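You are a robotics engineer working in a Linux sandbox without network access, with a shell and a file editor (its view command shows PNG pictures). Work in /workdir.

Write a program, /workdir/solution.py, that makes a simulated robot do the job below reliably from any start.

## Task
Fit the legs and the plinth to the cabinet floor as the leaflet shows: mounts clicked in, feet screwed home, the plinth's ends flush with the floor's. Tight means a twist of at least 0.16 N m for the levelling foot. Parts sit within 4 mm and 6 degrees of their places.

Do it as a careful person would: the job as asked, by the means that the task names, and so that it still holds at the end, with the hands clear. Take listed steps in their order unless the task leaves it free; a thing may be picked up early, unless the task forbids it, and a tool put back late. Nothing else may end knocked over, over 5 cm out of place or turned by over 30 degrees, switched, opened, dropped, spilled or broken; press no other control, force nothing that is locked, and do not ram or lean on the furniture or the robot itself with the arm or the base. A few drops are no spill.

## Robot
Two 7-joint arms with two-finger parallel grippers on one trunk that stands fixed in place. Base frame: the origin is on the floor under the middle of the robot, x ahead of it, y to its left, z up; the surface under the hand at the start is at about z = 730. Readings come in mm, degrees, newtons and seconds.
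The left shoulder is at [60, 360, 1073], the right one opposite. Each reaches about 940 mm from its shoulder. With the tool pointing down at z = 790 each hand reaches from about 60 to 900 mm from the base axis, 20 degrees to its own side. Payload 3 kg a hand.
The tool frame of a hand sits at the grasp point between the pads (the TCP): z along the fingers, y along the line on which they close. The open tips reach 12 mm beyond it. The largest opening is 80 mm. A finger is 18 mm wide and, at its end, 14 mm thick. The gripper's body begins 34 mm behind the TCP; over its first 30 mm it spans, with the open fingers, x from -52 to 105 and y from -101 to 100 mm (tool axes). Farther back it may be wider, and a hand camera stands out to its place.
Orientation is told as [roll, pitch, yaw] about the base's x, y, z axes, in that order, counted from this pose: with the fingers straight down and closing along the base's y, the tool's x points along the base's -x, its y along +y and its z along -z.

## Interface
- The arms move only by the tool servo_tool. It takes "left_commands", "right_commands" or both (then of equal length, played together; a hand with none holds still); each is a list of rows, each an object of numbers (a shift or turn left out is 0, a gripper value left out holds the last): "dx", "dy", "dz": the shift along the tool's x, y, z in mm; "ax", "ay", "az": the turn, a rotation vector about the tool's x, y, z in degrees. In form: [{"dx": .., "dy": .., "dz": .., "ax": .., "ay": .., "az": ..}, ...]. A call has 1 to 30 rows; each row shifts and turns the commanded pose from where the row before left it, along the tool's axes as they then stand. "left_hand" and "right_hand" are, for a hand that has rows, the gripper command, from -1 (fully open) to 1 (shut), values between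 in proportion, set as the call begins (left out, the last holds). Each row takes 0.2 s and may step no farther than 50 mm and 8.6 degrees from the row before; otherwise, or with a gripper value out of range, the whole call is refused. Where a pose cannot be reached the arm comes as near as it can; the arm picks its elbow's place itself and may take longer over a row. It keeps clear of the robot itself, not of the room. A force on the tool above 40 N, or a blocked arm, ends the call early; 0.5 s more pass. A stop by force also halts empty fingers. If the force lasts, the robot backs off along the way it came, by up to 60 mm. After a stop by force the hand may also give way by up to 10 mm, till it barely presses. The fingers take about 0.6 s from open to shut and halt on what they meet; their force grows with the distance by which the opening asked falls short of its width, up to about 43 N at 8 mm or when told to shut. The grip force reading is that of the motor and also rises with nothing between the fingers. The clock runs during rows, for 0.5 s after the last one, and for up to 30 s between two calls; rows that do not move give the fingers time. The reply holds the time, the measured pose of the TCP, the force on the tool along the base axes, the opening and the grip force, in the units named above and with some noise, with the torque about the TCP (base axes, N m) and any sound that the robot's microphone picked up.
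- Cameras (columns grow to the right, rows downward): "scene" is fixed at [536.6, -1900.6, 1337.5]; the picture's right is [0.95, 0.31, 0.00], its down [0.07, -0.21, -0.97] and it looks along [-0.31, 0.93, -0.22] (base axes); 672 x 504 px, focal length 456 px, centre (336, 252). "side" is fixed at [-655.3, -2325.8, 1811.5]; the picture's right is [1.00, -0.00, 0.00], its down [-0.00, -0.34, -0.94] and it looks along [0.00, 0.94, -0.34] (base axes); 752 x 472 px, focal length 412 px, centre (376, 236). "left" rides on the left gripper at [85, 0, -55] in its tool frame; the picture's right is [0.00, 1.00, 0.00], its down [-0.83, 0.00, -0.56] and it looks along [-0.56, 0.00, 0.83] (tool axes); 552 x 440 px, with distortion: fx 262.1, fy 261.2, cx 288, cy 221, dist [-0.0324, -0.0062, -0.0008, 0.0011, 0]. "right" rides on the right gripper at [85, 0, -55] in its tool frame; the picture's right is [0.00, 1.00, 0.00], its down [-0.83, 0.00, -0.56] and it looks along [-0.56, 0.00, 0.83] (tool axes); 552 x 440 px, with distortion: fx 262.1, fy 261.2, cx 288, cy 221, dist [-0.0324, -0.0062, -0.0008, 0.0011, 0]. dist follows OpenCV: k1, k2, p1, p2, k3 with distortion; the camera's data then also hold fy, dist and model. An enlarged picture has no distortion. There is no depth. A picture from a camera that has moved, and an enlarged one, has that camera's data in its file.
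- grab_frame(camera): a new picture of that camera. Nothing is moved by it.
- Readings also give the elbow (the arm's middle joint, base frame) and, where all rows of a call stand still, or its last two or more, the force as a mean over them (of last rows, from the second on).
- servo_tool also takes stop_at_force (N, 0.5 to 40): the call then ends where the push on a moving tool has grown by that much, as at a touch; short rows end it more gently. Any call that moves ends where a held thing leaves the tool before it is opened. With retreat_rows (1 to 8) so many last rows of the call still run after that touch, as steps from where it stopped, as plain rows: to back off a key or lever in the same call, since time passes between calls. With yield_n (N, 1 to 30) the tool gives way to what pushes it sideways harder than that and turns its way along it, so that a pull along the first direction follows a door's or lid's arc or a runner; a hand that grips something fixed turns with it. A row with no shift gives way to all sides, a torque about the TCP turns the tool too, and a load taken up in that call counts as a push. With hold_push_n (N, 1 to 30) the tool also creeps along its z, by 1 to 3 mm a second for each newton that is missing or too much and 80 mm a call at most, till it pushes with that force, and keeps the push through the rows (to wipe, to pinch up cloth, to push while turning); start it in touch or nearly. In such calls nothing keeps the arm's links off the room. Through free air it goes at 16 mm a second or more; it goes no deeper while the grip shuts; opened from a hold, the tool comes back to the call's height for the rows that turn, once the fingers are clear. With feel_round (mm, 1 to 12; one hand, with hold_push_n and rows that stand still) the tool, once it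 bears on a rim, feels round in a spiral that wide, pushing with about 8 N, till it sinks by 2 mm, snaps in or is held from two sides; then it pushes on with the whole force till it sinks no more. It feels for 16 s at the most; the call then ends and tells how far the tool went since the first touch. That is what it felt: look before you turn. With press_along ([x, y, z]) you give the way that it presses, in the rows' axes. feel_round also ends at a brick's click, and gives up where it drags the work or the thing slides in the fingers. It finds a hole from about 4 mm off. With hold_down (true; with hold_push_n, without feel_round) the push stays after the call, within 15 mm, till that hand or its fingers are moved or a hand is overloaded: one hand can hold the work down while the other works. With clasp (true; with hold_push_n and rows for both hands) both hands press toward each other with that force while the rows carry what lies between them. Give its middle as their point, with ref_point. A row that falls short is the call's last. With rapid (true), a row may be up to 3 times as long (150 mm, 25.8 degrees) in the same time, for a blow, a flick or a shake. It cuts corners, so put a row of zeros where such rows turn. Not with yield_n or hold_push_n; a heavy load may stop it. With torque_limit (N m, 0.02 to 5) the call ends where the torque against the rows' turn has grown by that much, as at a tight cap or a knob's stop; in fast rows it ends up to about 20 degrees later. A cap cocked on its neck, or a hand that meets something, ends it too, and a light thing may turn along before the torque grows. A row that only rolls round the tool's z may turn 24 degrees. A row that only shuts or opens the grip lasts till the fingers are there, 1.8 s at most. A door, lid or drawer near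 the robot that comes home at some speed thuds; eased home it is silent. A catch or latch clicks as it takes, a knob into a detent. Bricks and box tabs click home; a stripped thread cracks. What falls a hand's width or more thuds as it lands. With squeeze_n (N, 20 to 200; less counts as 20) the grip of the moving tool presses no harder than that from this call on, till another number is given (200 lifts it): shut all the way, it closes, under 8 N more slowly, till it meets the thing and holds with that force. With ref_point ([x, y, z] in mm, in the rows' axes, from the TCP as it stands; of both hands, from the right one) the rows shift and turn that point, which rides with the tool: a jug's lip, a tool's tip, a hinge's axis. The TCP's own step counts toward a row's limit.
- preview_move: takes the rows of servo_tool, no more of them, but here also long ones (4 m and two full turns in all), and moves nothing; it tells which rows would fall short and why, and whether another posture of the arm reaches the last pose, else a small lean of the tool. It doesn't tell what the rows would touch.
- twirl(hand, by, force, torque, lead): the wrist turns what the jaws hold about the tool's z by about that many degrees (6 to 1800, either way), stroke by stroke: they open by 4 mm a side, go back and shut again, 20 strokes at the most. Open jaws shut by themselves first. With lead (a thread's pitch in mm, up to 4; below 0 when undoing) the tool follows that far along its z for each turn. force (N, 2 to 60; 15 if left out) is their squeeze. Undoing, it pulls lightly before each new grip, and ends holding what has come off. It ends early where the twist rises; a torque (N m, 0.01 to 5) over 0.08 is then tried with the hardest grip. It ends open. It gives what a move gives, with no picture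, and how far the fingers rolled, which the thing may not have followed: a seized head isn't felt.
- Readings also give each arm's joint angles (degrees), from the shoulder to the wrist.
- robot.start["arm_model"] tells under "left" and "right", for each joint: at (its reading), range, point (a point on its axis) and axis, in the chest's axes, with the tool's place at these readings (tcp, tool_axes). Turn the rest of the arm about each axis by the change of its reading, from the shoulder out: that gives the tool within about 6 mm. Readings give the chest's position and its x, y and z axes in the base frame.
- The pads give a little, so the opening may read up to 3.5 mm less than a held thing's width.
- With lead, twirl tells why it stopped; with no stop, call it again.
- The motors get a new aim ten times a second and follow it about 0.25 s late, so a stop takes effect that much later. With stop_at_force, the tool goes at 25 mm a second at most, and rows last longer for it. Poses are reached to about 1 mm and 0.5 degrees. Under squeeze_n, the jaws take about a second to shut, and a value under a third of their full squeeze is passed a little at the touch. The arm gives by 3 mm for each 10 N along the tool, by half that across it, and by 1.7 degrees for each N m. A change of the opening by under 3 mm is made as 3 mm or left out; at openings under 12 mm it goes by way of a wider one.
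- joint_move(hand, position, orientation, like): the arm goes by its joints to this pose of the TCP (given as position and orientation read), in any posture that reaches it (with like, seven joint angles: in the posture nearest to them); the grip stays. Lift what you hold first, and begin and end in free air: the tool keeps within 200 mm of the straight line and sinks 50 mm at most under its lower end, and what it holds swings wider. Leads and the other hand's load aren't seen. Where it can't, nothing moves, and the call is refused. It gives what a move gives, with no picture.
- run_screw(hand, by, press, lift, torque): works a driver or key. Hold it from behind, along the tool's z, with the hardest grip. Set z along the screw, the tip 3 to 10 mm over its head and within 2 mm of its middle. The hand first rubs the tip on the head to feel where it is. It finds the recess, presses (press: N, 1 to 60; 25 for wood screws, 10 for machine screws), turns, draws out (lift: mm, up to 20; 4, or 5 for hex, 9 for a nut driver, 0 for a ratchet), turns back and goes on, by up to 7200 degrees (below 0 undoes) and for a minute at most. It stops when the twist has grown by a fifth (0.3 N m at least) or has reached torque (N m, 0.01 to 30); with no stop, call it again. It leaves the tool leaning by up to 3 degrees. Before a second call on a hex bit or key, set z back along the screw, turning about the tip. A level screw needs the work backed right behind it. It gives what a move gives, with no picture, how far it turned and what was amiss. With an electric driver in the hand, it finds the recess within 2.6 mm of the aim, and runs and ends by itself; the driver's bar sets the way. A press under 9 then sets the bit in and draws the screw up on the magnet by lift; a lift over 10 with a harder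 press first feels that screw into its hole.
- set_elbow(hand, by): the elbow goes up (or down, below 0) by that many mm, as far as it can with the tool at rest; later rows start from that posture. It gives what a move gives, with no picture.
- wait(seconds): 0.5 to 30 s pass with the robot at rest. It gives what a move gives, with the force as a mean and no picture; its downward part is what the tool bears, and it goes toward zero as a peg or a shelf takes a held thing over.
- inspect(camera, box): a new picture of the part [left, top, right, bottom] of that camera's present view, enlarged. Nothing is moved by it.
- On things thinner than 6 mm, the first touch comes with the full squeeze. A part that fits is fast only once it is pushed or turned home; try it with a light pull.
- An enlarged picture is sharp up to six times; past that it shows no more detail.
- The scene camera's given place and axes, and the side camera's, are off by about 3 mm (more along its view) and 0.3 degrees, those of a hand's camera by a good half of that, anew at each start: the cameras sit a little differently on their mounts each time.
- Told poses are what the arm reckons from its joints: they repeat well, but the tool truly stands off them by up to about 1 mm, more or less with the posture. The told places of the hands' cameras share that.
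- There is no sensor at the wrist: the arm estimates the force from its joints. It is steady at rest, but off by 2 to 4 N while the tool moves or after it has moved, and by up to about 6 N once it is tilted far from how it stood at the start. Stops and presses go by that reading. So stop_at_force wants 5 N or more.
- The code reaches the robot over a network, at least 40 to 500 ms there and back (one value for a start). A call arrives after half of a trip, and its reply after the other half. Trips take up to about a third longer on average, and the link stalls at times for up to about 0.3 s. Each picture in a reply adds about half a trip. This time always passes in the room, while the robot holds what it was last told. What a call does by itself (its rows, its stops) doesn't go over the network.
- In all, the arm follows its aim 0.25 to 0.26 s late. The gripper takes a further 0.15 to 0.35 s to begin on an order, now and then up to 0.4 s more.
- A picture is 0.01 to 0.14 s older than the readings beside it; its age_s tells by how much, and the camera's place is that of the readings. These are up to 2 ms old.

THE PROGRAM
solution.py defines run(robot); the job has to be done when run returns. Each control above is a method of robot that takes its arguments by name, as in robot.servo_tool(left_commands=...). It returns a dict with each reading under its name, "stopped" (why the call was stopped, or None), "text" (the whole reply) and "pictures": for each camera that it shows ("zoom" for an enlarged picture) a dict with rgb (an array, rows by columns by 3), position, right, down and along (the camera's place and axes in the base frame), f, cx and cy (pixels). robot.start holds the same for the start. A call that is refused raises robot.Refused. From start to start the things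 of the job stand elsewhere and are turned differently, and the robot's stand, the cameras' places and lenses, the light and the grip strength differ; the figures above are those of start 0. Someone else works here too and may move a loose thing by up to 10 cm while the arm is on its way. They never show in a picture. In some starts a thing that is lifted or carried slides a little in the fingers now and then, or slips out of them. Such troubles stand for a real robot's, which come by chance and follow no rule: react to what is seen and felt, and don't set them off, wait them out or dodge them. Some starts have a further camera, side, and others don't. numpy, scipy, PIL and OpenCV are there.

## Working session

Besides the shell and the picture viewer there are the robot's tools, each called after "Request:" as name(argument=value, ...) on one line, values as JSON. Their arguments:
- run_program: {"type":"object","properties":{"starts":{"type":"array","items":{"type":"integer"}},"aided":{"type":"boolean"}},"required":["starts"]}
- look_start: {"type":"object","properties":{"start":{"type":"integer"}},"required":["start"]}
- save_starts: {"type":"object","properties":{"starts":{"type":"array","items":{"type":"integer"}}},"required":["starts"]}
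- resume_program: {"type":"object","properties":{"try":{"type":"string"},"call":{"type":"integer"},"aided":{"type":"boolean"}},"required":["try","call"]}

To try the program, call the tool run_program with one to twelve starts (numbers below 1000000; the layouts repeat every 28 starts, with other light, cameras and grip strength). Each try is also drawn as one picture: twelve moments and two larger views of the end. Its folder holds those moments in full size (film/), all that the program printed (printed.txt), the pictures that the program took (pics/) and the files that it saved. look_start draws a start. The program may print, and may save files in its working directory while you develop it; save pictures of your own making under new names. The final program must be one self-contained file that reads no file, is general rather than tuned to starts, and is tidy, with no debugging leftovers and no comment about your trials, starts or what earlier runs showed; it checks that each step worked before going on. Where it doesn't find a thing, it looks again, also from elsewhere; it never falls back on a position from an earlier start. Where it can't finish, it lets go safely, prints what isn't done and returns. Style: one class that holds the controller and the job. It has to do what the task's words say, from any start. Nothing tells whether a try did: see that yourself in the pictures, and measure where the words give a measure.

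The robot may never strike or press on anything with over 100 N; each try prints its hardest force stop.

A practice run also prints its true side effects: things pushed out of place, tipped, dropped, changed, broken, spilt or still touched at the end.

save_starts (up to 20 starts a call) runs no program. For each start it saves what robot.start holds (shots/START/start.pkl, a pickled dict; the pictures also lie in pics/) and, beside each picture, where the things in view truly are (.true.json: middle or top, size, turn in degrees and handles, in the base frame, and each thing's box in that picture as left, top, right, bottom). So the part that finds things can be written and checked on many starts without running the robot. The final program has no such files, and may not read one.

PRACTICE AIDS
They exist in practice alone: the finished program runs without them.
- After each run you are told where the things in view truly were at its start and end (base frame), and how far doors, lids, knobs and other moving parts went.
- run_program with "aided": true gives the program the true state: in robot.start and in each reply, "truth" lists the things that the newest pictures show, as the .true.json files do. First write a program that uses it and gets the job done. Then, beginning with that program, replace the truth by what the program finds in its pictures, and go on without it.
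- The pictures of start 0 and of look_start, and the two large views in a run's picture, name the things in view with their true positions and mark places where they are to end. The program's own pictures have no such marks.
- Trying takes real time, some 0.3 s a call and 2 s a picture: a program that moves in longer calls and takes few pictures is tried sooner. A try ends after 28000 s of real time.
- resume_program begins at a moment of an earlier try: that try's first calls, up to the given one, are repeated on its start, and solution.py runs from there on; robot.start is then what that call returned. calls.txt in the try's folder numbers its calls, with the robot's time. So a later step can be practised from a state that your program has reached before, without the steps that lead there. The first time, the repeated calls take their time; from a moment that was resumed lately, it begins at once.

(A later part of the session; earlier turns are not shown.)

```bash
cd /workdir; sed -n 1,480p dev/p5_ctrl.py
```

```text
# ---------------------------------------------------------------- the job

CRUISE = TABLE + 220
PARKED = {hand: tool_pose([330, 560 * SIDE[hand], 1120], -80 * SIDE[hand]) for hand in HANDS}
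SURVEY = [(480, 450, 70, False), (480, 150, 70, False), (725, 150, 100, True), (725, 450, 100, True)]

# How each part is fitted: what it goes on, how high over that its home is and in which yaws, how far above home it
# meets the rim and how far below the rim it counts as in, the push that it needs and how far the tool may slant.
FITS = {
    "mount": Record(on="floor", height=0, yaws=(90, 270), rim=10.6, bite=3.5, push=30, slant=16),
    "clip": Record(on="mount", height=PLATE, yaws=(180,), rim=21, bite=3.5, push=30, slant=16),
    "leg": Record(on="mount", height=PLATE, yaws=range(0, 360, 90), rim=21, bite=5, push=8, slant=16),
    "foot": Record(on="leg", height=LEG_LENGTH, yaws=range(0, 360, 15), rim=13, bite=1.7, push=6, slant=1),
}
# How many degrees each part may be turned in the fingers, about the tool's axes.
PLAY = {"mount": (1.5, 5, 2), "clip": (0.05, 5, 0.05), "leg": (0.5, 5, 6), "foot": (0.5, 5, 0.01)}
FOOT_TWIST, FOOT_PITCH = 0.25, 3
STIFFNESS = 2.4  # N for each mm that the arm's aim lies under a tool that bears on something
SPREAD = 0.11  # mm that the tool gives away from the shoulder for each N that it presses down with


class Fitter:
    """Drives the two arms and does the job. A step that goes wrong raises RuntimeError and is tried afresh."""

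    def __init__(self, robot):
        self.robot = robot
        self.reading = robot.start
        chest = np.array(robot.start["chest position"], float)
        self.shoulder = {hand: chest + robot.start["arm_model"][hand]["point"][0] for hand in HANDS}
        self.wide = {hand: make_view(robot.start["pictures"][hand]) for hand in HANDS}
        self.aim = {hand: self.tool(hand) for hand in HANDS}
        self.hand = "left"
        self.floor = self.plinth = self.stand = self.held = None
        self.fixtures, self.loose, self.doubts, self.setbacks, self.sounds = [], [], [], [], ""
        self.fitted = [{} for _ in SEATS]
        self.sweeps, self.vantage, self.empty, self.upset = 0, None, [], True

    # ------------------------------------------------------------ moving the working hand

    def command(self, name, **arguments):
        """Calls a control, listens and returns why it was stopped. After a pop, any mount may have come loose."""
        self.reading = getattr(self.robot, name)(**arguments)
        sounds = str(self.reading.get("heard", ""))
        self.sounds += sounds
        for stack in self.fitted:
            if "pop" in sounds and "mount" in stack:
                stack["mount"].fast = False
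        dbg_reply(self, name, arguments)  #DBG
        return self.reading["stopped"]

    def tool(self, hand=None):
        hand = hand or self.hand
        angles = Rotation.from_euler("xyz", self.reading[hand + "_orientation"], degrees=True)
        return pose(angles.as_matrix() @ DOWN, self.reading[hand + "_position"])

    def gap(self, hand=None):
        return self.reading[(hand or self.hand) + "_finger_gap"]

    def force(self):
        return np.array(self.reading[self.hand + "_ft_force"])

    def wrist_midway(self, hand, point):
        """The tool's yaw at a point when the wrist is midway between its stops."""
        return heading(point - self.shoulder[hand]) - 45 * SIDE[hand]

    def wrist_yaw(self, hand, tool):
        """The tool's yaw, counted the way round that the wrist can turn, and the angle left to the wrist's stops."""
        midway = self.wrist_midway(hand, tool[:3, 3])
        off = wrapped(yaw_and_tilt(tool)[0] - midway)
        return midway + off, 164 - abs(off)

    def path(self, goals, step=45.0, turn_step=7.5):
        """The poses on straight lines from the present aim through the goals."""
        poses = [self.aim[self.hand]]
        for goal in goals:
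            start = poses[-1]
            (yaw0, _), (yaw1, _) = self.wrist_yaw(self.hand, start), self.wrist_yaw(self.hand, goal)
            tilt0, tilt1 = yaw_and_tilt(start)[1], yaw_and_tilt(goal)[1]
            swing = wrapped(yaw1 - yaw0) if abs(wrapped(yaw1 - yaw0)) < 8 else yaw1 - yaw0
            count = int(max(distance(start, goal) / step, np.hypot(swing, np.linalg.norm(tilt1 - tilt0)) / turn_step)) + 1
            poses += [tool_pose(start[:3, 3] + share * (goal - start)[:3, 3], yaw0 + share * swing,
                                tilt0 + share * (tilt1 - tilt0)) for share in np.arange(1, count + 1) / count]
        return poses

    def rows(self, poses):
        """The steps from pose to pose. They are taken to a tenth only, so each makes up for the rounding of the last."""
        rows, at = [], poses[0]
        for goal in poses[1:]:
            step = inverse(at) @ goal
            values = np.round(np.r_[step[:3, 3], turn_between(np.eye(4), step)], 1)
            rows.append(dict(zip(ROW_KEYS, values.tolist())))
            at = at @ pose(turn(values[3:], 1), values[:3])
        return {self.hand + "_commands": rows}

    def servo(self, poses, opening=None, touching=False, **options):
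        """Plays the poses and keeps track of the arm's aim, which rows count from; it is never told."""
        if opening is not None:
            options[self.hand + "_hand"] = float(np.clip(1 - opening / 40, -1, 1))
        stopped = self.command("servo_tool", **self.rows(poses), **options)
        tool = self.tool()
        aim = min(poses, key=lambda each: distance(each, tool)) if stopped else poses[-1]
        miss, twist = (tool - aim)[:3, 3], turn_between(aim, tool)
        if stopped or "hold_push_n" in options:
            sunk = self.force()[2] / STIFFNESS if self.force()[2] > 5 else 0
            aim = shifted(aim, miss * (np.abs(miss) > [4, 4, 0]) - sunk * Z)
        elif not touching:
            rotation = turn(twist, 1 if np.linalg.norm(twist) > 0.9 else 0.2) @ aim[:3, :3]
            aim = pose(rotation, aim[:3, 3] + miss * np.where(np.abs(miss) > 1.2, 1, 0.25))
        self.aim[self.hand] = aim
        return stopped

    def move(self, *goals, step=45.0, opening=None):
        """Goes through the poses in straight lines, and once more to the last if it has missed that."""
        for route in (goals, goals[-1:]):
            poses = self.path(route, step)
            for first in range(0, len(poses) - 1, 30):
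                stopped = self.servo(poses[first:first + 31], opening)
                if stopped or np.linalg.norm(self.force()) > 20:
                    self.setbacks.append(goals[-1])
                    raise RuntimeError(f"the hand met something: {stopped}")
            if distance(self.tool(), goals[-1]) < 2.5 and angle(self.tool(), goals[-1]) < 2:
                return
        if distance(self.tool(), goals[-1]) > 8 or angle(self.tool(), goals[-1]) > 5:
            self.setbacks.append(goals[-1])
            raise RuntimeError("the arm fell short")

    def rise(self, by, **options):
        self.move(shifted(self.aim[self.hand], by * Z), **options)

    def lower(self, goal, step=2.0):
        """Goes down till it touches; returns how far above the goal that is."""
        step = max(step, distance(self.aim[self.hand], goal) / 29)
        self.servo(self.path([goal], step), touching=True, stop_at_force=8)
        return self.tool()[2, 3] - goal[2, 3]

    def bear_down(self, force):
        """Loads the tool. The joints give outward under a load, so the aim goes inward as it sinks."""
        touch = self.aim[self.hand]
        inward = unit((self.shoulder[self.hand] - touch[:3, 3]) * [1, 1, 0])
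        loaded = shifted(touch, min(force, 22) * (SPREAD * inward - Z / STIFFNESS))
        self.servo(self.path([loaded, loaded], 1.2), touching=True)

    def press(self, force, rows=8):
        aim = self.aim[self.hand]
        self.servo([aim] * (rows + 1), hold_push_n=force, press_along=(-aim[2, :3]).tolist())

    def ease(self):
        """Takes the load off the tool."""
        self.servo(self.path([pose(self.aim[self.hand][:3, :3], self.tool()[:3, 3])], 5), touching=True)

    def set_fingers(self, opening):
        self.servo([self.aim[self.hand]] * 7, opening, touching=True)

    def hover(self, goal, within):
        """Comes straight down to a pose. A sideways step ends up to half a mm off, so it tries till one ends right."""
        for attempt in range(30):
            self.move(shifted(goal, turn(Z, 137 * attempt) @ [2.5, 0, 4]), shifted(goal, 4 * Z), goal, step=3)
            if apart(goal[:3, 3], self.tool()[:3, 3]) < within + 0.005 * attempt:
                break
        dbg(f"  hover {attempt} miss {np.round((goal - self.tool())[:3, 3], 2)} {np.round(turn_between(self.tool(), goal), 2)}")  #DBG

    def route(self, goal):
        """The corners of a free way up, over everything and on to above a pose; None if there is none."""
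        hand, start = self.hand, self.aim[self.hand]
        if distance(start, goal) < 25 and angle(start, goal) < 20:
            return []
        room, held = self.floor and self.room(), self.held if self.held and self.held.hand == hand else None
        for height, depth in ((CRUISE, None), (CRUISE, 470), (CRUISE + 110, None), (CRUISE + 110, 470)):
            route = [shifted(end, max(height - end[2, 3], 0) * Z) for end in (start, goal)]
            if depth:
                route[1:1] = [tool_pose([depth, *end[1:3, 3]], yaw_and_tilt(end)[0]) for end in route]
            poses = self.path(route, 30)[len(self.path(route[:1], 30)):]
            if room and any(self.crowding(room, hand, tool, 80, held) > MARGINS[8] for tool in poses):
                dbg("  route crowded")  #DBG
                continue
            text = self.robot.preview_move(**self.rows(self.path(route + [goal], 150, 25)[:31]))["text"]
            if "short" not in text:
                return route
            dbg(f"  route {ps(goal)} {text[:300]}")  #DBG
        self.setbacks.append(goal)
        return None

    def go_over(self, goal, opening=None):
        """Takes the hand over everything and slowly down to a pose. False if there is no way."""
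        route = self.route(goal)
        if route:
            self.move(*route, opening=opening)
        if route is not None and not (route and distance(route[-1], goal) < 0.1):
            self.move(goal, step=14, opening=opening)
        return route is not None

    def travel(self, hand, goal, opening=None):
        """Parks the other hand, makes this one the working one and takes it to a pose."""
        other = OTHER[hand]
        moves = [(other, PARKED[other], 80)] * (distance(self.aim[other], PARKED[other]) > 30) + [(hand, goal, opening)]
        for self.hand, end, fingers in moves:
            if not self.go_over(end, fingers):
                raise RuntimeError("no free way for the hand")

    # ------------------------------------------------------------ looking

    def look(self, target=None, span=None, hand=None):
        """A picture by a hand's camera: the whole, or enlarged to that span round a target."""
        hand = hand or self.hand
        if target is None:
            view = make_view(self.robot.grab_frame(camera=hand)["pictures"][hand])
        else:
            wide = self.wide[hand]
            wide.pose = self.tool(hand) @ CAMERA
            depth = max(apply(inverse(wide.pose), target)[2], 40)
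            size = np.clip(span * wide.lens[1, 1] / depth / wide.size[1], 1 / 6, 1) * wide.size
            corner = np.clip(project(wide, target)[0] - size / 2, 0, wide.size - size)
            box = [int(round(value)) for value in (*corner, *(corner + size))]
            view = make_view(self.robot.inspect(camera=hand, box=box)["pictures"]["zoom"])
        view.blockers = [(box_body(np.vstack([finger_boxes(self.gap(each)), PALM_BOXES[:1]])), self.tool(each))
                         for each in sorted({hand, self.hand})]
        return view

    def sweep(self, vantage=None):
        """Pictures of the whole table by both hands, from a given vantage or from a new one."""
        if vantage is None:
            vantage, self.sweeps = self.sweeps, self.sweeps + 1
        shift = (turn(Z, 137 * vantage) @ X * [35, 55, 0] - 12 * X) * (vantage > 0)
        views = []
        for hand in sorted(HANDS, key=lambda hand: hand != self.hand):
            for x, y, slope, facing_back in SURVEY:
                self.travel(hand, viewpoint([x, y * SIDE[hand], TABLE] + shift, 450, slope, 0, facing_back), 80)
                views.append(self.look())
        return views

    def survey(self):
        """Finds all things on the table. Parts that have strayed show against the pictures of the first survey."""
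        views = self.sweep(self.vantage)
        if not self.floor:
            self.find_fixtures(views)
            self.vantage = self.sweeps - 1
        before, self.loose = self.loose, []
        for thing in self.find_loose(views):
            same = [old for old in before if old.kind == thing.kind and abs(lean(old.pose) - lean(thing.pose)) < 15
                    and apart(middle(old), middle(thing)) < 6]
            doubted = any(apart(spot, middle(thing)) < 25 for _, spot in self.doubts)
            if not self.empty or not doubted and (same or thing.score > 0.22 and lean(thing.pose) < 45):
                self.loose.append((same + [thing])[0])
        while self.empty and self.missing() and self.find_stray(views):
            pass
        if self.missing():
            self.loose += self.find_loose(self.sweep())
        self.empty = self.empty or [emptied(view, self.loose) for view in views]
        dbg_things(self)  #DBG

    def missing(self):
        """How many parts of each kind aren't accounted for."""
        kinds = [thing.kind for thing in self.loose + self.assembly()]
        return {kind: count - kinds.count(kind) for kind, count in NEEDED.items() if count > kinds.count(kind)}

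    def find_loose(self, views):
        """The missing parts that lie in one of their usual ways on the table, on a board or on the floor."""
        bare = zone(middle(self.floor), -75, 75, -135, 135)
        for thing in self.assembly():
            bare &= ~footprint(corners(thing), 8)
        grounds = [(self.workplace(), TABLE + 1, None), (bare, FLOOR_TOP, None)]
        for board in self.fixtures[1:]:
            under = footprint(corners(board))
            grounds += [(under, TABLE + 7, 1), (under, corners(board)[:, 2].max(), None)]
        covers = placed([self.plinth, self.fixtures[0]] + self.assembly() + self.loose)
        return find_parts(views, self.missing(), grounds, covers, self.doubts)

    def find_stray(self, views):
        """Looks for one missing part, however it lies, where the pictures show something new. True if it is found."""
        for view in views:
            news = novelty(view, min(self.empty, key=lambda empty: distance(empty.pose, view.pose)))
            screened = silhouette(view, placed([self.plinth, self.fixtures[0]]), 2)
            view.news = np.where(screened, news.clip(0), news) * clear_pixels(view, placed(self.loose + self.assembly()))
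        things = [stray(views, kind, spot) for spot in new_spots(views, self.workplace()) for kind in self.missing()]
        dbg(f"strays {[(t.kind, round(t.score), np.round(middle(t)).tolist(), round(lean(t.pose))) for t in things]}")  #DBG
        dbg_stray(self, views, things)  #DBG
        for thing in sorted(things, key=lambda thing: -thing.score)[:3]:
            if thing.score > 150 and self.study(thing):
                self.loose.append(thing)
                return True
        return False

    def study(self, thing):
        """Fits a strayed part's pose in close pictures from two sides. False if they don't show it."""
        spot, room, views, options = middle(thing), self.room(extra=[thing]), [], []
        points = spot + 14 * np.array(list(product((-1, 1), repeat=3)))
        blockers = placed([self.plinth, self.fixtures[0]] + self.loose + self.assembly())
        for hand, slope, bearing in product(HANDS, (45, 60, 75, 90), range(0, 360, 30)):
            tool = viewpoint(spot, 270, slope, bearing + 11 * len(self.doubts))
            if self.strain(hand, tool) < np.inf and self.crowding(room, hand, tool, 80) == 0:
                covered = blocked(Record(pose=tool @ CAMERA, blockers=blockers), points).mean()
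                options.append(Record(hand=hand, tool=tool, ray=(tool @ CAMERA)[:3, 2], cost=10 * covered))
        for _ in range(2 * bool(options)):
            best = min(options, key=lambda option: option.cost + self.strain(option.hand, option.tool)
                       + 2 * (option.hand != self.hand) + 0.005 * angle(option.tool, self.tool()))
            self.travel(best.hand, best.tool, 80)
            views.append(self.look(spot, 130))
            views[-1].blockers += blockers + placed([self.floor])
            for option in options:
                option.cost += 20 * max(option.ray @ best.ray - 0.75, 0)
        fits = [best_fit(order, thing.kind, thing.guesses, [10, 10, 10, 6, 6, 6], enough=0.7, tries=16)
                for order in (views, views[::-1]) if views]
        at, score = max(fits, key=lambda fit: fit[1], default=(None, 0))
        for view in views: dbg_fit(view, "study", thing.kind, at, score, thing.pose)  #DBG
        if score < 0.6 * SEEN[thing.kind]:
            self.doubts.append((thing.kind, spot))
            return False
        thing.pose = uprighted(thing.kind, at)
        return True

    def workplace(self):
        """The cells of the table round the floor."""
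        return zone(middle(self.floor), -380, 385, -560, 560) & ~footprint(corners(self.fixtures[0]), 10)

    def find_fixtures(self, views):
        """Finds the floor, the leaflet, the plinth and the boards that hold parts."""
        layer = edge_layers(views, [])
        floor = find_fixture(layer, views, "floor", zone((0, 0), 350, 900, -450, 450), FLOOR_TOP - 8)
        leaflet = floor and find_fixture(layer, views, "leaflet", zone(middle(floor), 150, 400, -600, 600), TABLE + 2)
        area = floor and zone(middle(floor), -300, 300, -300, 300) & ~footprint(corners(floor), 20)
        stand = leaflet and find_fixture(layer, views, "stand", area, TABLE)
        if not stand:
            raise RuntimeError("the floor, the leaflet or the plinth wasn't seen")
        area = zone(middle(floor), -380, 385, -560, 560) & ~footprint(corners(leaflet), 10) & ~footprint(corners(floor), 30)
        boards = [find_fixture(layer, views, kind, area, TABLE) for kind in ("mount board", "leg board")]
        self.floor, self.stand = floor, stand.pose
        self.plinth = Record(kind="plinth", pose=stand.pose, in_clips=False, seen=False)
        self.fixtures = [leaflet] + [board for board in boards if board]
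        for thing, height in zip([floor, *self.fixtures[1:]], (FLOOR_TOP, TABLE, TABLE)):
            thing.pose[2, 3] = height

    def examine(self, thing):
        """Fits a loose part's pose in an enlarged picture, trying all the ways that it may lie."""
        kind, view, upright = thing.kind, self.look(middle(thing), 115), lean(thing.pose) < 5
        view.blockers += placed([other for other in self.standing() if other is not thing and other.kind != "leaflet"])
        spins = range(-45, 45, 15) if kind == "leg" else (0,)
        starts = [turned(thing.pose @ pose(turn(Z, spin)), turn(Z, yaw), SHAPES[kind].middle)
                  for spin in spins for yaw in (0, 5, -5, 10, -10)]
        at, score = best_fit([view], kind, starts, [0.5, 0.5, 10, 4, 4, 1.5] if upright else [8, 8, 10, 4, 4, 2])
        dbg_fit(view, "examine", kind, at, score, thing.pose)  #DBG
        if score < SURE[kind]:
            level = corners(thing)[:, 2].min()
            starts = [resting(kind, turn(Z, yaw) @ rotation, middle(thing), level)
                      for rotation, period, step, _ in RESTS[kind] for yaw in np.arange(0, period, step)]
            other = best_fit([view], kind, starts, [6, 6, 12, 7, 7, 1.5], tries=24)
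            dbg_fit(view, "examine-all", kind, *other, thing.pose)  #DBG
            if other[1] > score + 0.08:
                (at, score), thing.pegs_known = other, False
        if score < SEEN[kind]:
            self.doubts.append((kind, middle(thing)))
            self.setbacks.append(self.tool())
            self.loose = [other for other in self.loose if other is not thing]
            raise RuntimeError(f"a {kind} isn't where it was")
        thing.pose = uprighted(kind, at)
        self.settle(thing, view)

    def settle(self, thing, view):
        """Takes the camera's error of depth out of a part's pose: it rests on the table or a board, or in a hole."""
        ground = height_maps(middle(self.floor), placed([self.floor] + self.fixtures[1:]))[0][cells(middle(thing))][0]
        levels = np.array([TABLE] if ground == TABLE else [TABLE + 7 * (lean(thing.pose) < 5), ground])
        misses = levels - corners(thing)[:, 2].min()
        miss, ray = misses[np.abs(misses).argmin()], middle(thing) - view.pose[:3, 3]
        if abs(miss) < 4.5:
            thing.pose = shifted(thing.pose, miss * ray / ray[2])

    def see_held(self, view=None):
        """Fits the held part's pose in the hand; it may have slid or turned."""
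        held, tool = self.held, self.tool()
        view = view or self.look(apply(tool @ held.grip, SHAPES[held.kind].middle), 125)
        spins = (0, 15, -15, 30, -30, 45) if held.kind == "leg" else (0,)
        skews = [0 * X] if held.firm else [0 * X, X, -X, Z, -Z]
        starts = [tool @ pose(turn(Y, swing) @ turn(skew, SKEW)) @ held.grip @ pose(turn(Z, spin))
                  for swing in (0, 4, -4, 9, -9, 16, -16, 25, -25) for spin in spins for skew in skews]
        slack = [*(PLAY[held.kind] if held.firm else (6, 6, 6)), 4, 1.5, 4]
        at, score = best_fit([view], held.kind, starts, slack, tool[:3, :3], 0.88, 12)
        dbg_fit(view, "held", held.kind, at, score, starts[0])  #DBG
        if score < SEEN[held.kind]:
            raise RuntimeError(f"the {held.kind} isn't in the hand as it should be")
        held.grip = inverse(tool) @ at

    def see_pegs(self):
        """Shows the held mount, side on, to the parked hand's camera, to tell which way its pegs run."""
        held, other = self.held, OTHER[self.hand]
        eye = PARKED[other] @ CAMERA
        ahead = unit(eye[:3, 2] * [1, 1, 0])
        for away in (450, 400, 500):
            spot = eye[:3, 3] + away * ahead - 200 * Z
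            tools = [pose(turn(np.cross(ahead, Z), -20) @ turn(Z, heading(ahead) + spin), spot) @ inverse(held.grip)
                     for spin in range(0, 360, 90)]
            self.travel(self.hand, min(tools, key=lambda tool: self.strain(self.hand, tool) + 0.01 * angle(tool, self.tool())))
            self.check_grip()
            view, expected = self.look(spot, 100, other), self.tool() @ held.grip
            starts = [expected @ pose(turn(Z, spin)) for spin in (0, 90)]
            at, score = best_fit([view], "mount", starts, [3, 3, 3, 5, 5, 5], enough=0.75)
            at = at if angle(at, expected) < 45 else at @ pose(turn(Z, -90))
            along, across = (edge_score([view], PEGS, at @ pose(turn(Z, spin))) for spin in (0, 90))
            dbg_fit(view, f"pegs {along:.2f} {across:.2f}", "mount", at @ pose(turn(Z, 90 * (across > along))), score, expected)  #DBG
            if abs(along - across) > 0.25 and max(along, across) > 0.45:
                held.grip, held.pegs_known = held.grip @ pose(turn(Z, 90 * (across > along))), True
                return
        raise RuntimeError("the mount's pegs weren't seen")

    # ------------------------------------------------------------ planning

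    def assembly(self):
        return [thing for seat in self.fitted for thing in seat.values()]

    def standing(self):
        things = [self.floor, self.plinth] + self.fixtures + self.loose + self.assembly()
        return [thing for thing in things if thing is not self.held]

    def room(self, without=(), extra=()):
        things = [thing for thing in self.standing() if not any(thing is other for other in without)]
        return height_maps(middle(self.floor), placed(things + list(extra)) + [(JIG, self.floor.pose), (RAILS, self.stand)])

    def crowding(self, room, hand, tool, gap, held=None):
        points = [arm_points(tool, self.shoulder[hand]) - 2 * Z, apply(tool, finger_points(min(gap, 80)))]
        if held:
            points.append(apply(tool @ held.grip, SHAPES[held.kind].skin))
        return crowding(room, np.vstack(points))

    def strain(self, hand, tool):
        """The cost of a pose for the arm: endless out of reach, and raised where things went wrong before."""
        stretch = np.linalg.norm(wrist_centre(tool, self.shoulder[hand]) - self.shoulder[hand])
        spare = self.wrist_yaw(hand, tool)[1] if 255 < stretch < 716 else 0
        if spare < 10:
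            return np.inf
        setbacks = sum(apart(tool[:3, 3], other[:3, 3]) < 40 and angle(tool, other) < 25 for other in self.setbacks)
        across_chest = max(300 - tool[0, 3] - SIDE[hand] * tool[1, 3], 0)
        return (max(stretch - 680, 0) / 25 + max(330 - stretch, 0) / 50 + max(90 - spare, 0) / 100 + across_chest / 50
                + 0.02 * (180 - lean(tool)) + 1.5 * setbacks)

    def placing(self, room, hand, grip, width, targets, like=None):
        """The cost and the best of the target poses for a part that the hand holds with this grip."""
        tools = np.array(targets) @ inverse(grip)
        above = np.flatnonzero(headroom(tools) > 3)
        tools, targets = tools[above], [targets[index] for index in above]
        costs = [self.strain(hand, tool) + (0 if like is None else 0.03 * angle(like, tool) + 0.02 * distance(like, tool))
                 for tool in tools]
        best = np.inf, None
        for index in np.argsort(costs):
            if costs[index] >= best[0]:
                break
            cost = costs[index] + self.crowding(room, hand, tools[index], width + 10)
            best = min(best, (cost, targets[index]), key=lambda option: option[0])
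        return best

    def holds(self, room, hand, grasp):
        """The poses near a grasp at which the hand has room to come down, with their costs and the opening for that."""
        for x, z in grasp.spots:
            tool = grasp.tool @ pose(position=(-x, 0, -z))
            if self.strain(hand, tool) == np.inf or self.crowding(room, hand, tool, grasp.width + 8) == np.inf:
                continue
            way = [shifted(tool, out * grasp.back) for out in ((0, 20, 40, 60) if grasp.back[2] < 0.998 else (0,))]
            cost, opening = min((extra + max(self.crowding(room, hand, each, opening) for each in way), opening)
                                for opening, extra in ((grasp.width + 14, 0), (grasp.width + 8, 3)))
            yield cost + 0.02 * (x * x + z * z), tool, opening

    def plan(self, thing, targets, most_slant, like=None, room=None):
        """The best way to grip a part so that it can be put in one of the target poses, or None."""
        room, options = room or self.room([thing]), []
        moves = np.array(targets or [thing.pose]) @ inverse(thing.pose)
        usable = [grasp for grasp in grasps(thing, most_slant) if headroom(moves @ grasp.tool).max() > -6]
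        for grasp, hand in product(usable, HANDS):
            strain = self.strain(hand, grasp.tool @ pose(position=-10 * Z))
            if strain == np.inf and most_slant is None:
                strain = 2 + self.strain(hand, shifted(grasp.tool, 14 * unit(self.shoulder[hand] - grasp.tool[:3, 3])))
            cost = grasp.cost + strain + 0.3 * (hand != self.hand) + (0 if like is None else 0.03 * angle(like, grasp.tool))
            options.append((cost, hand, grasp))
        best, least, since = None, np.inf, 0
        for cost, hand, grasp in sorted(options, key=lambda option: option[0]):
            if cost >= least or since > 30:
                break
            for extra, tool, opening in self.holds(room, hand, grasp):
                if cost + extra < least and grips_cleanly(thing, tool, grasp):
                    extra += self.placing(room, hand, inverse(tool) @ thing.pose, grasp.width, targets)[0] if targets else 0
                    since += best is not None
                    if cost + extra < least:
```

```bash
cd /workdir; sed -n 481,964p dev/p5_ctrl.py
```

```text
                        least, best = cost + extra, Record(**{**vars(grasp), "cost": cost + extra, "tool": tool},
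                                                           thing=thing, hand=hand, opening=opening)
        return best

    def free_spots(self, thing, hands):
        """Places on the open table, in easy reach of these hands, to set a part down."""
        free = ndimage.distance_transform_edt(self.room([thing])[0] <= TABLE) * CELL
        near = {hand: np.hypot(GRID_X[:, None] - at[0], GRID_Y - at[1]) for hand, at in self.shoulder.items()}
        easy = {hand: (away > 350) & (away < 740) for hand, away in near.items()}
        usable = zone(middle(self.floor), -325, 100, -510, 510) & (free > 45) & np.any([easy[hand] for hand in hands], 0)
        worth = (np.minimum(free, 85) + 12 * (easy["left"] & easy["right"]) + 0.01 * GRID_X[:, None]
                 - 0.02 * np.abs(GRID_Y - middle(thing)[1])) * usable
        spots = []
        while len(spots) < 6 and worth.max() > 0:
            row, column = np.unravel_index(worth.argmax(), worth.shape)
            spots.append(np.array([GRID_X[row], GRID_Y[column]]))
            worth[np.hypot(GRID_X[:, None] - spots[-1][0], GRID_Y - spots[-1][1]) < 70] = 0
        return spots

    def homes(self, kind, seat):
        """The poses in which a part sits right on a seat."""
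        fit, stack = FITS[kind], self.fitted[seat]
        if fit.on == "floor":
            base = apply(self.floor.pose, (*SEATS[seat], 0))
        else:
            base = (stack[fit.on].pose if fit.on in stack else self.homes(fit.on, seat)[0])[:3, 3]
        return [pose(self.floor.pose[:3, :3] @ turn(Z, yaw), base + fit.height * Z) for yaw in fit.yaws]

    # ------------------------------------------------------------ handling parts

    def check_grip(self):
        if not max(self.held.width - 10, 4.5) < self.gap() < self.held.width + 4:
            raise RuntimeError(f"the {self.held.kind} isn't between the fingers")

    def pick(self, plan, targets, most_slant):
        """Looks at a part from close by and takes it up. False if the look leaves no way to take it."""
        thing = plan.thing
        for _ in range(3):
            dbg_plan(plan)  #DBG
            self.travel(plan.hand, shifted(plan.tool, 65 * plan.back), 80)
            self.examine(thing)
            before, plan = plan, self.plan(thing, targets, most_slant, like=plan.tool)
            if not plan:
                return False
            if plan.hand == before.hand and angle(plan.tool, before.tool) < 25:
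                break
        self.take(plan)
        return True

    def grip(self, plan):
        """Comes down round a thing and shuts the fingers on it."""
        thing = plan.thing
        self.travel(plan.hand, shifted(plan.tool, 65 * plan.back), plan.opening)
        above = max(corners(thing)[:, 2].max() - plan.tool[2, 3] + 22, 30)
        self.move(shifted(plan.tool, above * plan.back), step=10)
        if not any(self.lower(plan.tool, step=5) < 1.5 for _ in range(2)):
            self.setbacks.append(plan.tool)
            raise RuntimeError(f"the fingers met something on the way to a {thing.kind}")
        self.set_fingers(0)
        self.held, thing.grip = thing, inverse(plan.tool) @ thing.pose
        thing.width, thing.hand, thing.firm = plan.width, plan.hand, plan.firm
        self.check_grip()

    def take(self, plan):
        """Grips a loose thing and lifts it."""
        self.loose, plan.thing.stack = [other for other in self.loose if other is not plan.thing], None
        self.grip(plan)
        self.rise(40, step=10)
        self.check_grip()

    def bring(self, targets, height, aside=0.0):
        """Carries the held part over the best of its target poses, which it returns.

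        To clear the camera's view it stays aside by that much, or higher up where the arm doesn't reach so far.
        """
        held, room = self.held, self.room()
        like = self.tool() if min(apart(self.tool()[:3, 3], target[:3, 3]) for target in targets) < 70 else None
        target = self.placing(room, self.hand, held.grip, held.width, targets, like)[1]
        if target is None:
            raise RuntimeError(f"the hand has no room to put the {held.kind} in place")
        tool = target @ inverse(held.grip)
        stops = [shifted(tool, (height + 1.3 * (aside - away)) * Z - away * unit(tool[:3, 0] * [1, 1, 0]))
                 for away in (aside, aside / 2, 0)]
        self.travel(self.hand, next((stop for stop in stops if self.strain(self.hand, stop) < np.inf), stops[-1]))
        self.check_grip()
        return target

    def release(self):
        """Opens the fingers and lifts them off."""
        self.ease()
        self.set_fingers(self.held.width + 10)
        self.held = None
        self.rise(65, step=15)

    def set_down(self, targets):
        """Sets the held part down on the table."""
        held = self.held
        self.bring(targets, 50)
        self.see_held()
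        goal = self.bring(targets, 40) @ inverse(held.grip)
        self.move(shifted(goal, 8 * Z), step=10)
        self.lower(shifted(goal, -6 * Z))
        held.pose, held.moves = self.tool() @ held.grip, held.moves + 1
        self.loose.append(held)
        self.release()
        self.examine(held)

    def table_poses(self, thing, hands, rotations):
        return [resting(thing.kind, turn(Z, yaw) @ rotation, spot, TABLE)
                for spot in self.free_spots(thing, hands) for rotation in rotations for yaw in range(0, 360, 30)]

    def fetch(self, thing, hands=HANDS):
        """Sets a part down in the clear, in reach of these hands and as upright as one move allows."""
        for rotations in straightenings(thing) if self.plan(thing, [], None) else []:
            targets = self.table_poses(thing, hands, rotations)
            plan = targets and self.plan(thing, targets, None)
            if plan:
                if self.pick(plan, targets, None):
                    self.set_down(targets)
                return True
        return False

    def plan_shove(self, thing):
        """The best straight move with shut fingers that takes a part toward the open and into reach, or None."""
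        room, whole, workplace = self.room([thing]), self.room(), self.workplace()
        clutter, options = ndimage.uniform_filter(room[0], 55), []
        for bearing in range(0, 360, 30):
            way = turn(Z, bearing) @ X
            length = free_run(room, thing, way)
            end = middle(thing) + length * way
            if length >= 15 and workplace[cells(end + 30 * way)]:
                far = min(apart(end, shoulder) for shoulder in self.shoulder.values())
                outcome = clutter[cells(end)][0] / 3 + max(far - 740, 0) / 5 - length / 20
                options += [(outcome + cost + self.strain(hand, tool), hand, tool, run)
                            for cost, tool, run in shoves(thing, way, length) for hand in HANDS]
        for cost, hand, tool, run in sorted(options, key=lambda option: option[0]):
            if max(cost, self.strain(hand, shifted(tool, run))) < np.inf and all(
                    self.crowding(room if share or run[2] else whole, hand, shifted(tool, share * run), 0) < np.inf
                    for share in np.linspace(0, 1, 9)):
                return Record(hand=hand, tool=tool, end=shifted(tool, run))
        return None

    def shove(self, thing):
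        """Pushes a part toward the open. False if there is no way to."""
        plan = self.plan_shove(thing)
        if plan:
            dbg(f"shove {thing.kind} {plan.hand} {ps(plan.tool)} -> {np.round(plan.end[:3, 3])}")  #DBG
            self.setbacks.append(plan.tool)
            self.travel(plan.hand, shifted(plan.tool, 65 * Z), 0)
            if any(self.lower(plan.tool, step=5) < 3 for _ in range(2)):
                self.servo(self.path([plan.end], 3.5), touching=True, stop_at_force=14)
            self.loose, self.upset = [other for other in self.loose if other is not thing], True
        return bool(plan)

    def make_way(self, things, hands=HANDS):
        """Fetches one of these parts, or else a neighbour that is in the hand's way, or else pushes one free."""
        neighbours = [other for other in self.loose if other.moves < 2
                      and any(0 < apart(middle(other), middle(thing)) < 130 for thing in things)]
        options = [(thing, hands) for thing in things] + [(thing, HANDS) for thing in things * (hands != HANDS) + neighbours]
        if not any(self.fetch(*option) for option in sorted(options, key=lambda option: option[0].moves // 3)):
            self.doubts += [(thing.kind, middle(thing)) for thing in things]
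            if not any(self.shove(thing) for thing in things):
                raise RuntimeError("no part that is needed can be gripped")

    def recover(self):
        """Gets the hand clear and empty. A part that may have caught in its seat stays there; others are put down."""
        self.hand = self.held.hand if self.held else self.hand
        held, self.held = self.held if self.gap() > 4 else None, None
        self.aim[self.hand] = shifted(self.tool(), -max(self.force()[2], 0) / STIFFNESS * Z)
        self.ease()
        if held and held.stack is not None:
            held.stack[held.kind] = held
            self.lower(shifted(self.aim[self.hand], -10 * Z), 1)
        elif held:
            self.rise(max(CRUISE - self.tool()[2, 3], 0), step=20)
            held.pose = self.tool() @ held.grip
            if held is self.plinth:
                held.pose, held.in_clips, ends = self.stand, False, [held.taken]
            else:
                ends = [tool_pose([*spot, TABLE + 20], yaw_and_tilt(self.tool())[0]) for spot in self.free_spots(held, [self.hand])]
            for end in ends[:1]:
                self.travel(self.hand, shifted(end, 90 * Z))
                self.lower(shifted(end, -6 * Z))
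        if held:
            self.ease()
            self.set_fingers(self.gap() + 12)
        self.rise(max(CRUISE - self.tool()[2, 3], 0), step=20)

    # ------------------------------------------------------------ fitting

    def support(self, seat):
        """The thing that takes the held part on this seat."""
        return self.fitted[seat].get(FITS[self.held.kind].on, self.floor)

    def see_support(self, view, seat, above):
        """Fits the pose of what takes the held part, which in this pose partly hides it; None if it isn't seen."""
        under, stack = self.support(seat), self.fitted[seat]
        view.blockers += [(SHAPES[self.held.kind], above)]
        view.blockers += placed(thing for other in self.fitted if other is not stack for thing in other.values())
        view.blockers += [(SHAPES["clip"], shifted(self.homes("clip", seat)[0], -2 * Z))] * ("clip" in stack)
        slack = [0.05, 0.05, 0.3, 3, 3, 3] if under is self.floor else [0.3, 0.3, 0.5, 3, 3, 3]
        at, score = best_fit([view], "seated mount" if under.kind == "mount" else under.kind, [under.pose], slack)
        dbg_fit(view, "seat", "seated mount" if under.kind == "mount" else under.kind, at, score, under.pose)  #DBG
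        return at if score > SURE[under.kind] - 0.08 else None

    def sight(self, seat):
        """Sees the held part and its seat in one picture, so that the camera's errors cancel; returns the home."""
        held, under = self.held, self.support(seat)
        for attempt in range(4):
            home = self.bring(self.homes(held.kind, seat), FITS[held.kind].rim + 35, 30 + 12 * (attempt // 2))
            rim = home[:3, 3] + (21 * Z if under.kind == "mount" else 0)
            part = apply(self.tool() @ held.grip, SHAPES[held.kind].middle * (held.kind != "leg"))
            view, grip = self.look((rim + part) / 2, 125), held.grip
            self.see_held(view)
            at = self.see_support(view, seat, self.tool() @ held.grip)
            if at is not None and distance(grip, held.grip) < 6 and angle(grip, held.grip) < 7:
                return shifted(home, apply(at @ inverse(under.pose), rim) - rim)
        for thing in list(self.fitted[seat].values())[-1:]:
            thing.seen = False
        raise RuntimeError(f"the seat for a {held.kind} wasn't seen")

    def side_viewpoints(self, target, under):
        """Poses from which the idle hand sees a point from low down, across the working hand's line of sight."""
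        other, room, options = OTHER[self.hand], self.room(), []
        sight = unit(self.tool()[:3, 0] * [1, 1, 0])
        blockers = placed(thing for thing in self.standing() if thing is not under and thing is not self.floor)
        blockers.append((box_body(PALM_BOXES), self.tool()))
        points = target + np.c_[np.tile(circle(18, sides=6), (2, 1)), np.repeat([-8, 8], 6)]
        for slope, bearing, away in product((10, 17, 25), range(0, 360, 15), (320, 390)):
            tool, toward = viewpoint(target, away, slope, bearing), turn(Z, bearing) @ X
            aslant, inward = abs(toward @ sight), toward[1] * SIDE[self.hand]
            if aslant < 0.72 and inward > 0.2 and self.strain(other, tool) < np.inf:
                covered = blocked(Record(pose=tool @ CAMERA, blockers=blockers), points).mean()
                options.append((self.strain(other, tool) + 10 * covered + 3 * aslant + slope / 20 + away / 200 - inward, tool))
        options.sort(key=lambda option: option[0])
        return (tool for _, tool in options if self.crowding(room, other, tool, 80) == 0)

    def post_idle_hand(self, tool):
        """Takes the idle hand to a pose while the working hand stays where it is. False if there is no way."""
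        hand, self.hand = self.hand, OTHER[self.hand]
        try:
            return self.go_over(tool, 80)
        finally:
            self.hand = hand

    def way_home(self, view, seat):
        """The held part's pose in a picture and the way from there to its home; None if either isn't seen."""
        held, tool = self.held, self.tool()
        starts = [tool @ pose(turn(Y, swing)) @ held.grip for swing in (0, 3, -3)]
        part, score = best_fit([view], held.kind, starts, [0.05, 5, 0.05, 2.5, 2.5, 2.5], tool[:3, :3])
        dbg_fit(view, "line", held.kind, part, score, tool @ held.grip)  #DBG
        at = self.see_support(view, seat, part) if score > SURE[held.kind] - 0.12 else None
        if at is None:
            return None
        return part, (at @ inverse(self.support(seat).pose) @ self.homes(held.kind, seat)[0] - part)[:3, 3]

    def line_up(self, seat):
        """The way from the held part to the rim of its seat, as its own hand and, from the side, the idle one see it."""
        held, under = self.held, self.support(seat)
        rim = self.homes(held.kind, seat)[0][:3, 3] + (21 * Z if under.kind == "mount" else 0)
        own = self.look(rim, 110)
        self.see_held(own)
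        front = self.way_home(own, seat)
        for tool in islice(self.side_viewpoints(rim, under), 0, 20, 4):
            view = self.post_idle_hand(tool) and self.look(rim, 75, OTHER[self.hand])
            side = view and self.way_home(view, seat)
            if side:
                break
            self.setbacks.append(tool)
        else:
            raise RuntimeError(f"the {held.kind} and its seat weren't seen from the side")
        rays = [unit(rim - each.pose[:3, 3]) for each in (own, view)]
        lines = [unit(np.cross(Z, ray)) for ray in rays]
        lines.append(np.cross(rays[1], lines[1]))
        shares = [lines[0] @ (front or side)[1] * bool(front), lines[1] @ side[1], lines[2] @ side[1]]
        held.grip[:3, :3] = self.tool()[:3, :3].T @ side[0][:3, :3]
        way = np.linalg.solve(lines, shares) + FITS[held.kind].rim * Z
        dbg(f"way {np.round(way, 2).tolist()} {'' if front else 'NO FRONT'} lean {lean(side[0]):.1f}")  #DBG
        return way

    def gone_in(self):
        """Whether the held part, on which the hand bears, has sunk into its seat, even if it has slid in the fingers."""
        held, fit = self.held, FITS[self.held.kind]
        self.check_grip()
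        dbg(f"enter {held.kind} {np.round((self.tool() @ held.grip - held.pose)[:3, 3], 2).tolist()} (rim {fit.rim}) {self.force()}")  #DBG
        for again in (False, True):
            if again:
                self.ease()
                self.see_held()
            if (self.tool() @ held.grip - held.pose)[2, 3] < fit.rim - fit.bite * (1 if again else 2):
                return True
        return False

    def approach(self, seat, aside=0 * X):
        """Takes the held part to just above its seat; its pose then stands for its home."""
        held = self.held
        held.pose = shifted(self.sight(seat), aside)
        self.move(*(shifted(held.pose @ inverse(held.grip), (FITS[held.kind].rim + height) * Z) for height in (16, 5)), step=10)

    def insert(self, seat):
        """Gets the held mount, leg or foot into its seat. A foot that has caught its thread is never pulled off."""
        held, rim = self.held, FITS[self.held.kind].rim
        for attempt in range(8):
            if not attempt or held.kind == "mount":
                self.approach(seat, 0.3 * attempt * turn(Z, 137 * attempt) @ X)
            else:
                way = self.line_up(seat)
                if way[2] > -2:
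                    self.lower(shifted(self.aim[self.hand], -10 * Z), 1)
                    return
                held.pose, held.stack = pose(held.pose[:3, :3], (self.tool() @ held.grip)[:3, 3] + way - rim * Z), None
            if attempt < 7:
                goal = held.pose @ inverse(held.grip)
                self.hover(shifted(goal, (rim + 5) * Z), 0.17 if held.kind == "leg" else 0.3)
                held.stack, self.sounds = self.fitted[seat] if held.kind == "foot" else None, ""
                any(self.lower(shifted(goal, -4 * Z), 1) < rim + 1.5 for _ in range(2))
                if self.gone_in():
                    return
                self.rise(5)
        raise RuntimeError(f"the {held.kind} found no way in")

    def lever_off(self, side):
        """Frees a clip that has caught on its mount's rim, without a pull on the mount: it is rolled over one side."""
        clip, across = self.held, self.floor.pose[:3, 1]
        start = shifted(pose(self.aim[self.hand][:3, :3], self.tool()[:3, 3]), -3 * Z)
        pivot = apply(inverse(start), (start @ clip.grip)[:3, 3] + 15 * side * across)
        rolled = turned(start, turn(np.cross(Z, across), (9 + lean(start @ clip.grip)) * side), pivot)
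        for goal in (start, rolled, shifted(rolled, 7 * Z), shifted(start, 9 * Z)):
            self.servo(self.path([goal], 1.5, 1), touching=True)

    def slip_on(self, seat):
        """Gets the held clip onto its mount. It catches wherever it first touches, so it is centred by sight before."""
        clip, fit, centres, misses = self.held, FITS["clip"], [], 0
        for _ in range(30):
            way = self.line_up(seat)
            off, caught = np.abs(way[:2]).max(), way[2] > -1.5
            clip.stack = self.fitted[seat] if caught else None
            if not caught:
                centres.append((self.tool() @ clip.grip)[:3, 3] + way - fit.rim * Z)
                clip.pose = pose(clip.pose[:3, :3], np.mean(centres, 0))
            on_rim = shifted(clip.pose @ inverse(clip.grip), fit.rim * Z)
            if not caught and (off > 0.13 + 0.02 * len(centres) or angle(on_rim, self.tool()) > 1):
                self.hover(shifted(on_rim, 4 * Z), 0.2)
            elif self.tool()[2, 3] > on_rim[2, 3] + 1.5:
                clip.stack = self.fitted[seat]
                touch = shifted(self.aim[self.hand], (on_rim[2, 3] - self.tool()[2, 3] - 2) * Z)
                self.servo(self.path([touch], 1.2), touching=True)
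            else:
                if off < 0.32 + 0.03 * misses or way[2] > fit.bite:
                    self.bear_down(fit.push)
                    self.press(fit.push, 12)
                    if self.gone_in():
                        return
                self.lever_off(np.copysign(1, way @ self.floor.pose[:3, 1]))
                centres, misses = [], misses + 1
        raise RuntimeError("the clip found no way onto its mount")

    def centre_on_foot(self):
        """Lets go of the foot on its leg and stands the tool on its axis. Looks from opposite sides cancel the camera's errors."""
        foot, seen = self.held, []
        disc = apply(self.tool() @ foot.grip, 8 * Z)
        self.set_fingers(66)
        for yaw in self.wrist_midway(self.hand, disc) + np.array([-90, 90]):
            self.move(tool_pose(disc, yaw), step=5)
            view, start = self.look(disc, 100), pose(position=disc - 8 * Z)
            at, score = best_fit([view], "foot", [start], [0.05, 0.05, 0.01, 3, 3, 3])
            dbg_fit(view, "centre", "foot", at, score, start)  #DBG
            if score < SEEN["foot"]:
                raise RuntimeError("a foot doesn't stand on its leg")
            seen.append(at[:2, 3])
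        self.hover(tool_pose([*np.mean(seen, 0), disc[2]], yaw), 0.3)

    def screw_home(self):
        """Screws in the foot that stands between the fingers; True if it has come tight."""
        self.centre_on_foot()
        for _ in range(5):
            stopped = self.command("twirl", hand=self.hand, by=720, force=10, torque=FOOT_TWIST, lead=FOOT_PITCH)
            self.aim[self.hand] = self.tool()
            if stopped:
                return "torque" in stopped
        return False

    def drive(self, stack):
        """Pushes or screws the held part home, and with it the mount under it, and lets go."""
        held, mount = self.held, stack["mount"]
        push = FITS[held.kind if mount.fast else "mount"].push
        if self.force()[2] < 10:
            self.bear_down(push)
        self.press(push, 10)
        if not mount.fast and "snap" not in self.sounds:
            self.servo(self.path([shifted(self.aim[self.hand], -3 * Z)] * 4, 1), touching=True)
        dbg(f"pressed {np.round((self.tool() @ held.grip - held.pose)[:3, 3], 2)} {self.force()} {self.sounds}")  #DBG
        mount.fast = mount.fast or "snap" in self.sounds or held is not mount or held.tries > 0
        if not held.fast and held.kind == "foot":
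            self.ease()
            held.fast = self.screw_home()
            dbg(f"screwed {np.round((self.tool() @ held.grip - held.pose)[:3, 3], 2)}")  #DBG
        held.tries += 1
        self.release()

    def secure(self, stack):
        """Looks whether the newest part on a seat sits right. One that is high or not fast is driven home again."""
        thing = list(stack.values())[-1]
        kind, tool = thing.kind, thing.pose @ inverse(thing.grip)
        if kind == "foot":
            near = thing.hand == self.hand and apart(tool[:3, 3], self.tool()[:3, 3]) < 10
            tool = tool_pose(apply(thing.pose, 8 * Z), yaw_and_tilt(self.tool() if near else tool)[0])
        for height, slack in ((65, [1, 1, 2, 1, 1, 7]), (95, [4, 4, 4, 3, 3, 7])):
            self.travel(thing.hand, shifted(tool, height * Z), 80 if height > 65 else thing.width + 10)
            view = self.look(middle(thing), 115)
            view.blockers += placed(other for other in [self.floor] + self.assembly() if other is not thing)
            at, score = best_fit([view], kind, [shifted(thing.pose, dz * Z) for dz in (0, 7, 14, 21)], slack)
            dbg_fit(view, "fitted", kind, at, score, thing.pose)  #DBG
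            if score > SURE[kind] - 0.1:
                break
        if score < SEEN[kind] or (kind == "mount" and apart(at[:3, 3], thing.pose[:3, 3]) > 5):
            del stack[kind]
            for other in list(stack.values())[-1:]:
                other.seen = False
            raise RuntimeError(f"a {kind} isn't in its seat")
        high = max(at[2, 3] - thing.pose[2, 3], 0)
        thing.seen = high < 2.5
        if high > FITS[kind].rim - 1 and stack[FITS[kind].on if kind != "mount" else kind].fast:
            thing.pose = at
            self.loose.append(stack.pop(kind))
        elif not (thing.seen and all(part.fast for part in stack.values())):
            thing.fast, thing.seen, self.sounds = thing.fast and (thing.seen or kind in ("clip", "leg")), False, ""
            home, thing.pose = thing.pose, shifted(thing.pose, high * Z)
            try:
                self.grip(Record(thing=thing, hand=thing.hand, tool=shifted(tool, high * Z), back=Z, width=thing.width,
                                 opening=thing.width + 14, firm=True))
            finally:
                thing.pose = home
            self.drive(stack)

    def fit_part(self, kind):
        """One try to fit the next part of a kind, or to bring one to where it can be taken."""
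        seats = [seat for seat in (FRONT if kind == "clip" else range(len(SEATS))) if kind not in self.fitted[seat]]
        homes, slant = self.homes(kind, seats[0]), FITS[kind].slant
        things = [thing for thing in self.loose if thing.kind == kind]
        if not things:
            raise RuntimeError(f"no {kind} was seen")
        fallen = [thing for thing in self.loose if (np.abs(middle(thing) - middle(self.floor)) < [105, 165, 150]).all()]
        if any(thing.kind != kind for thing in fallen):
            return self.make_way(fallen)
        things = fallen or things

        def targets(thing):
            return homes + [home @ pose(turn(Z, 90)) for home in homes if kind == "mount" and not thing.pegs_known]

        plans = [plan for plan in (self.plan(thing, targets(thing), slant) for thing in things) if plan]
        if not plans:
            hands = tuple(hand for hand in HANDS if apart(self.shoulder[hand], homes[0][:3, 3]) < 785)
            return self.make_way(things, hands or HANDS)
        plan = min(plans, key=lambda plan: plan.cost)
        thing = plan.thing
        if not self.pick(plan, targets(thing), slant):
            return
        if kind == "mount" and not thing.pegs_known:
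            self.see_pegs()
        room = self.room()
        costs = {seat: self.placing(room, self.hand, thing.grip, thing.width, self.homes(kind, seat))[0] for seat in seats}
        seat = min(seats, key=lambda seat: costs[seat] + (seat in FRONT))
        if costs[seat] == np.inf:
            return self.set_down(self.table_poses(thing, [self.hand], [np.eye(3)]))
        thing.fast, thing.seen, thing.tries = kind in ("clip", "leg"), False, 0
        if kind == "clip":
            self.approach(seat)
            self.slip_on(seat)
        else:
            self.insert(seat)
        thing.stack, self.fitted[seat][kind] = self.fitted[seat], thing
        self.drive(self.fitted[seat])

    def bring_near(self):
        """Fetches one leg or foot that the hands couldn't take once the legs stand in the way. False if there is none."""
        later = [Record(kind=kind, pose=self.homes(kind, seat)[0]) for kind in ("leg", "foot") for seat in range(len(SEATS))]
        room = self.room(self.loose, later)
        plans = [(thing, self.plan(thing, [], FITS[thing.kind].slant, room=room)) for thing in self.loose if thing.moves < 2]
        awkward = [thing for thing, plan in plans if not plan or plan.cost > 3]
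        dbg(f"awkward {[(t.kind, np.round(middle(t)).tolist(), p and round(p.cost, 1)) for t, p in plans if not p or p.cost > 2]}")  #DBG
        awkward.sort(key=lambda thing: (thing.kind != "leg", middle(thing)[0]))
        return any(self.fetch(thing) for thing in awkward)
```

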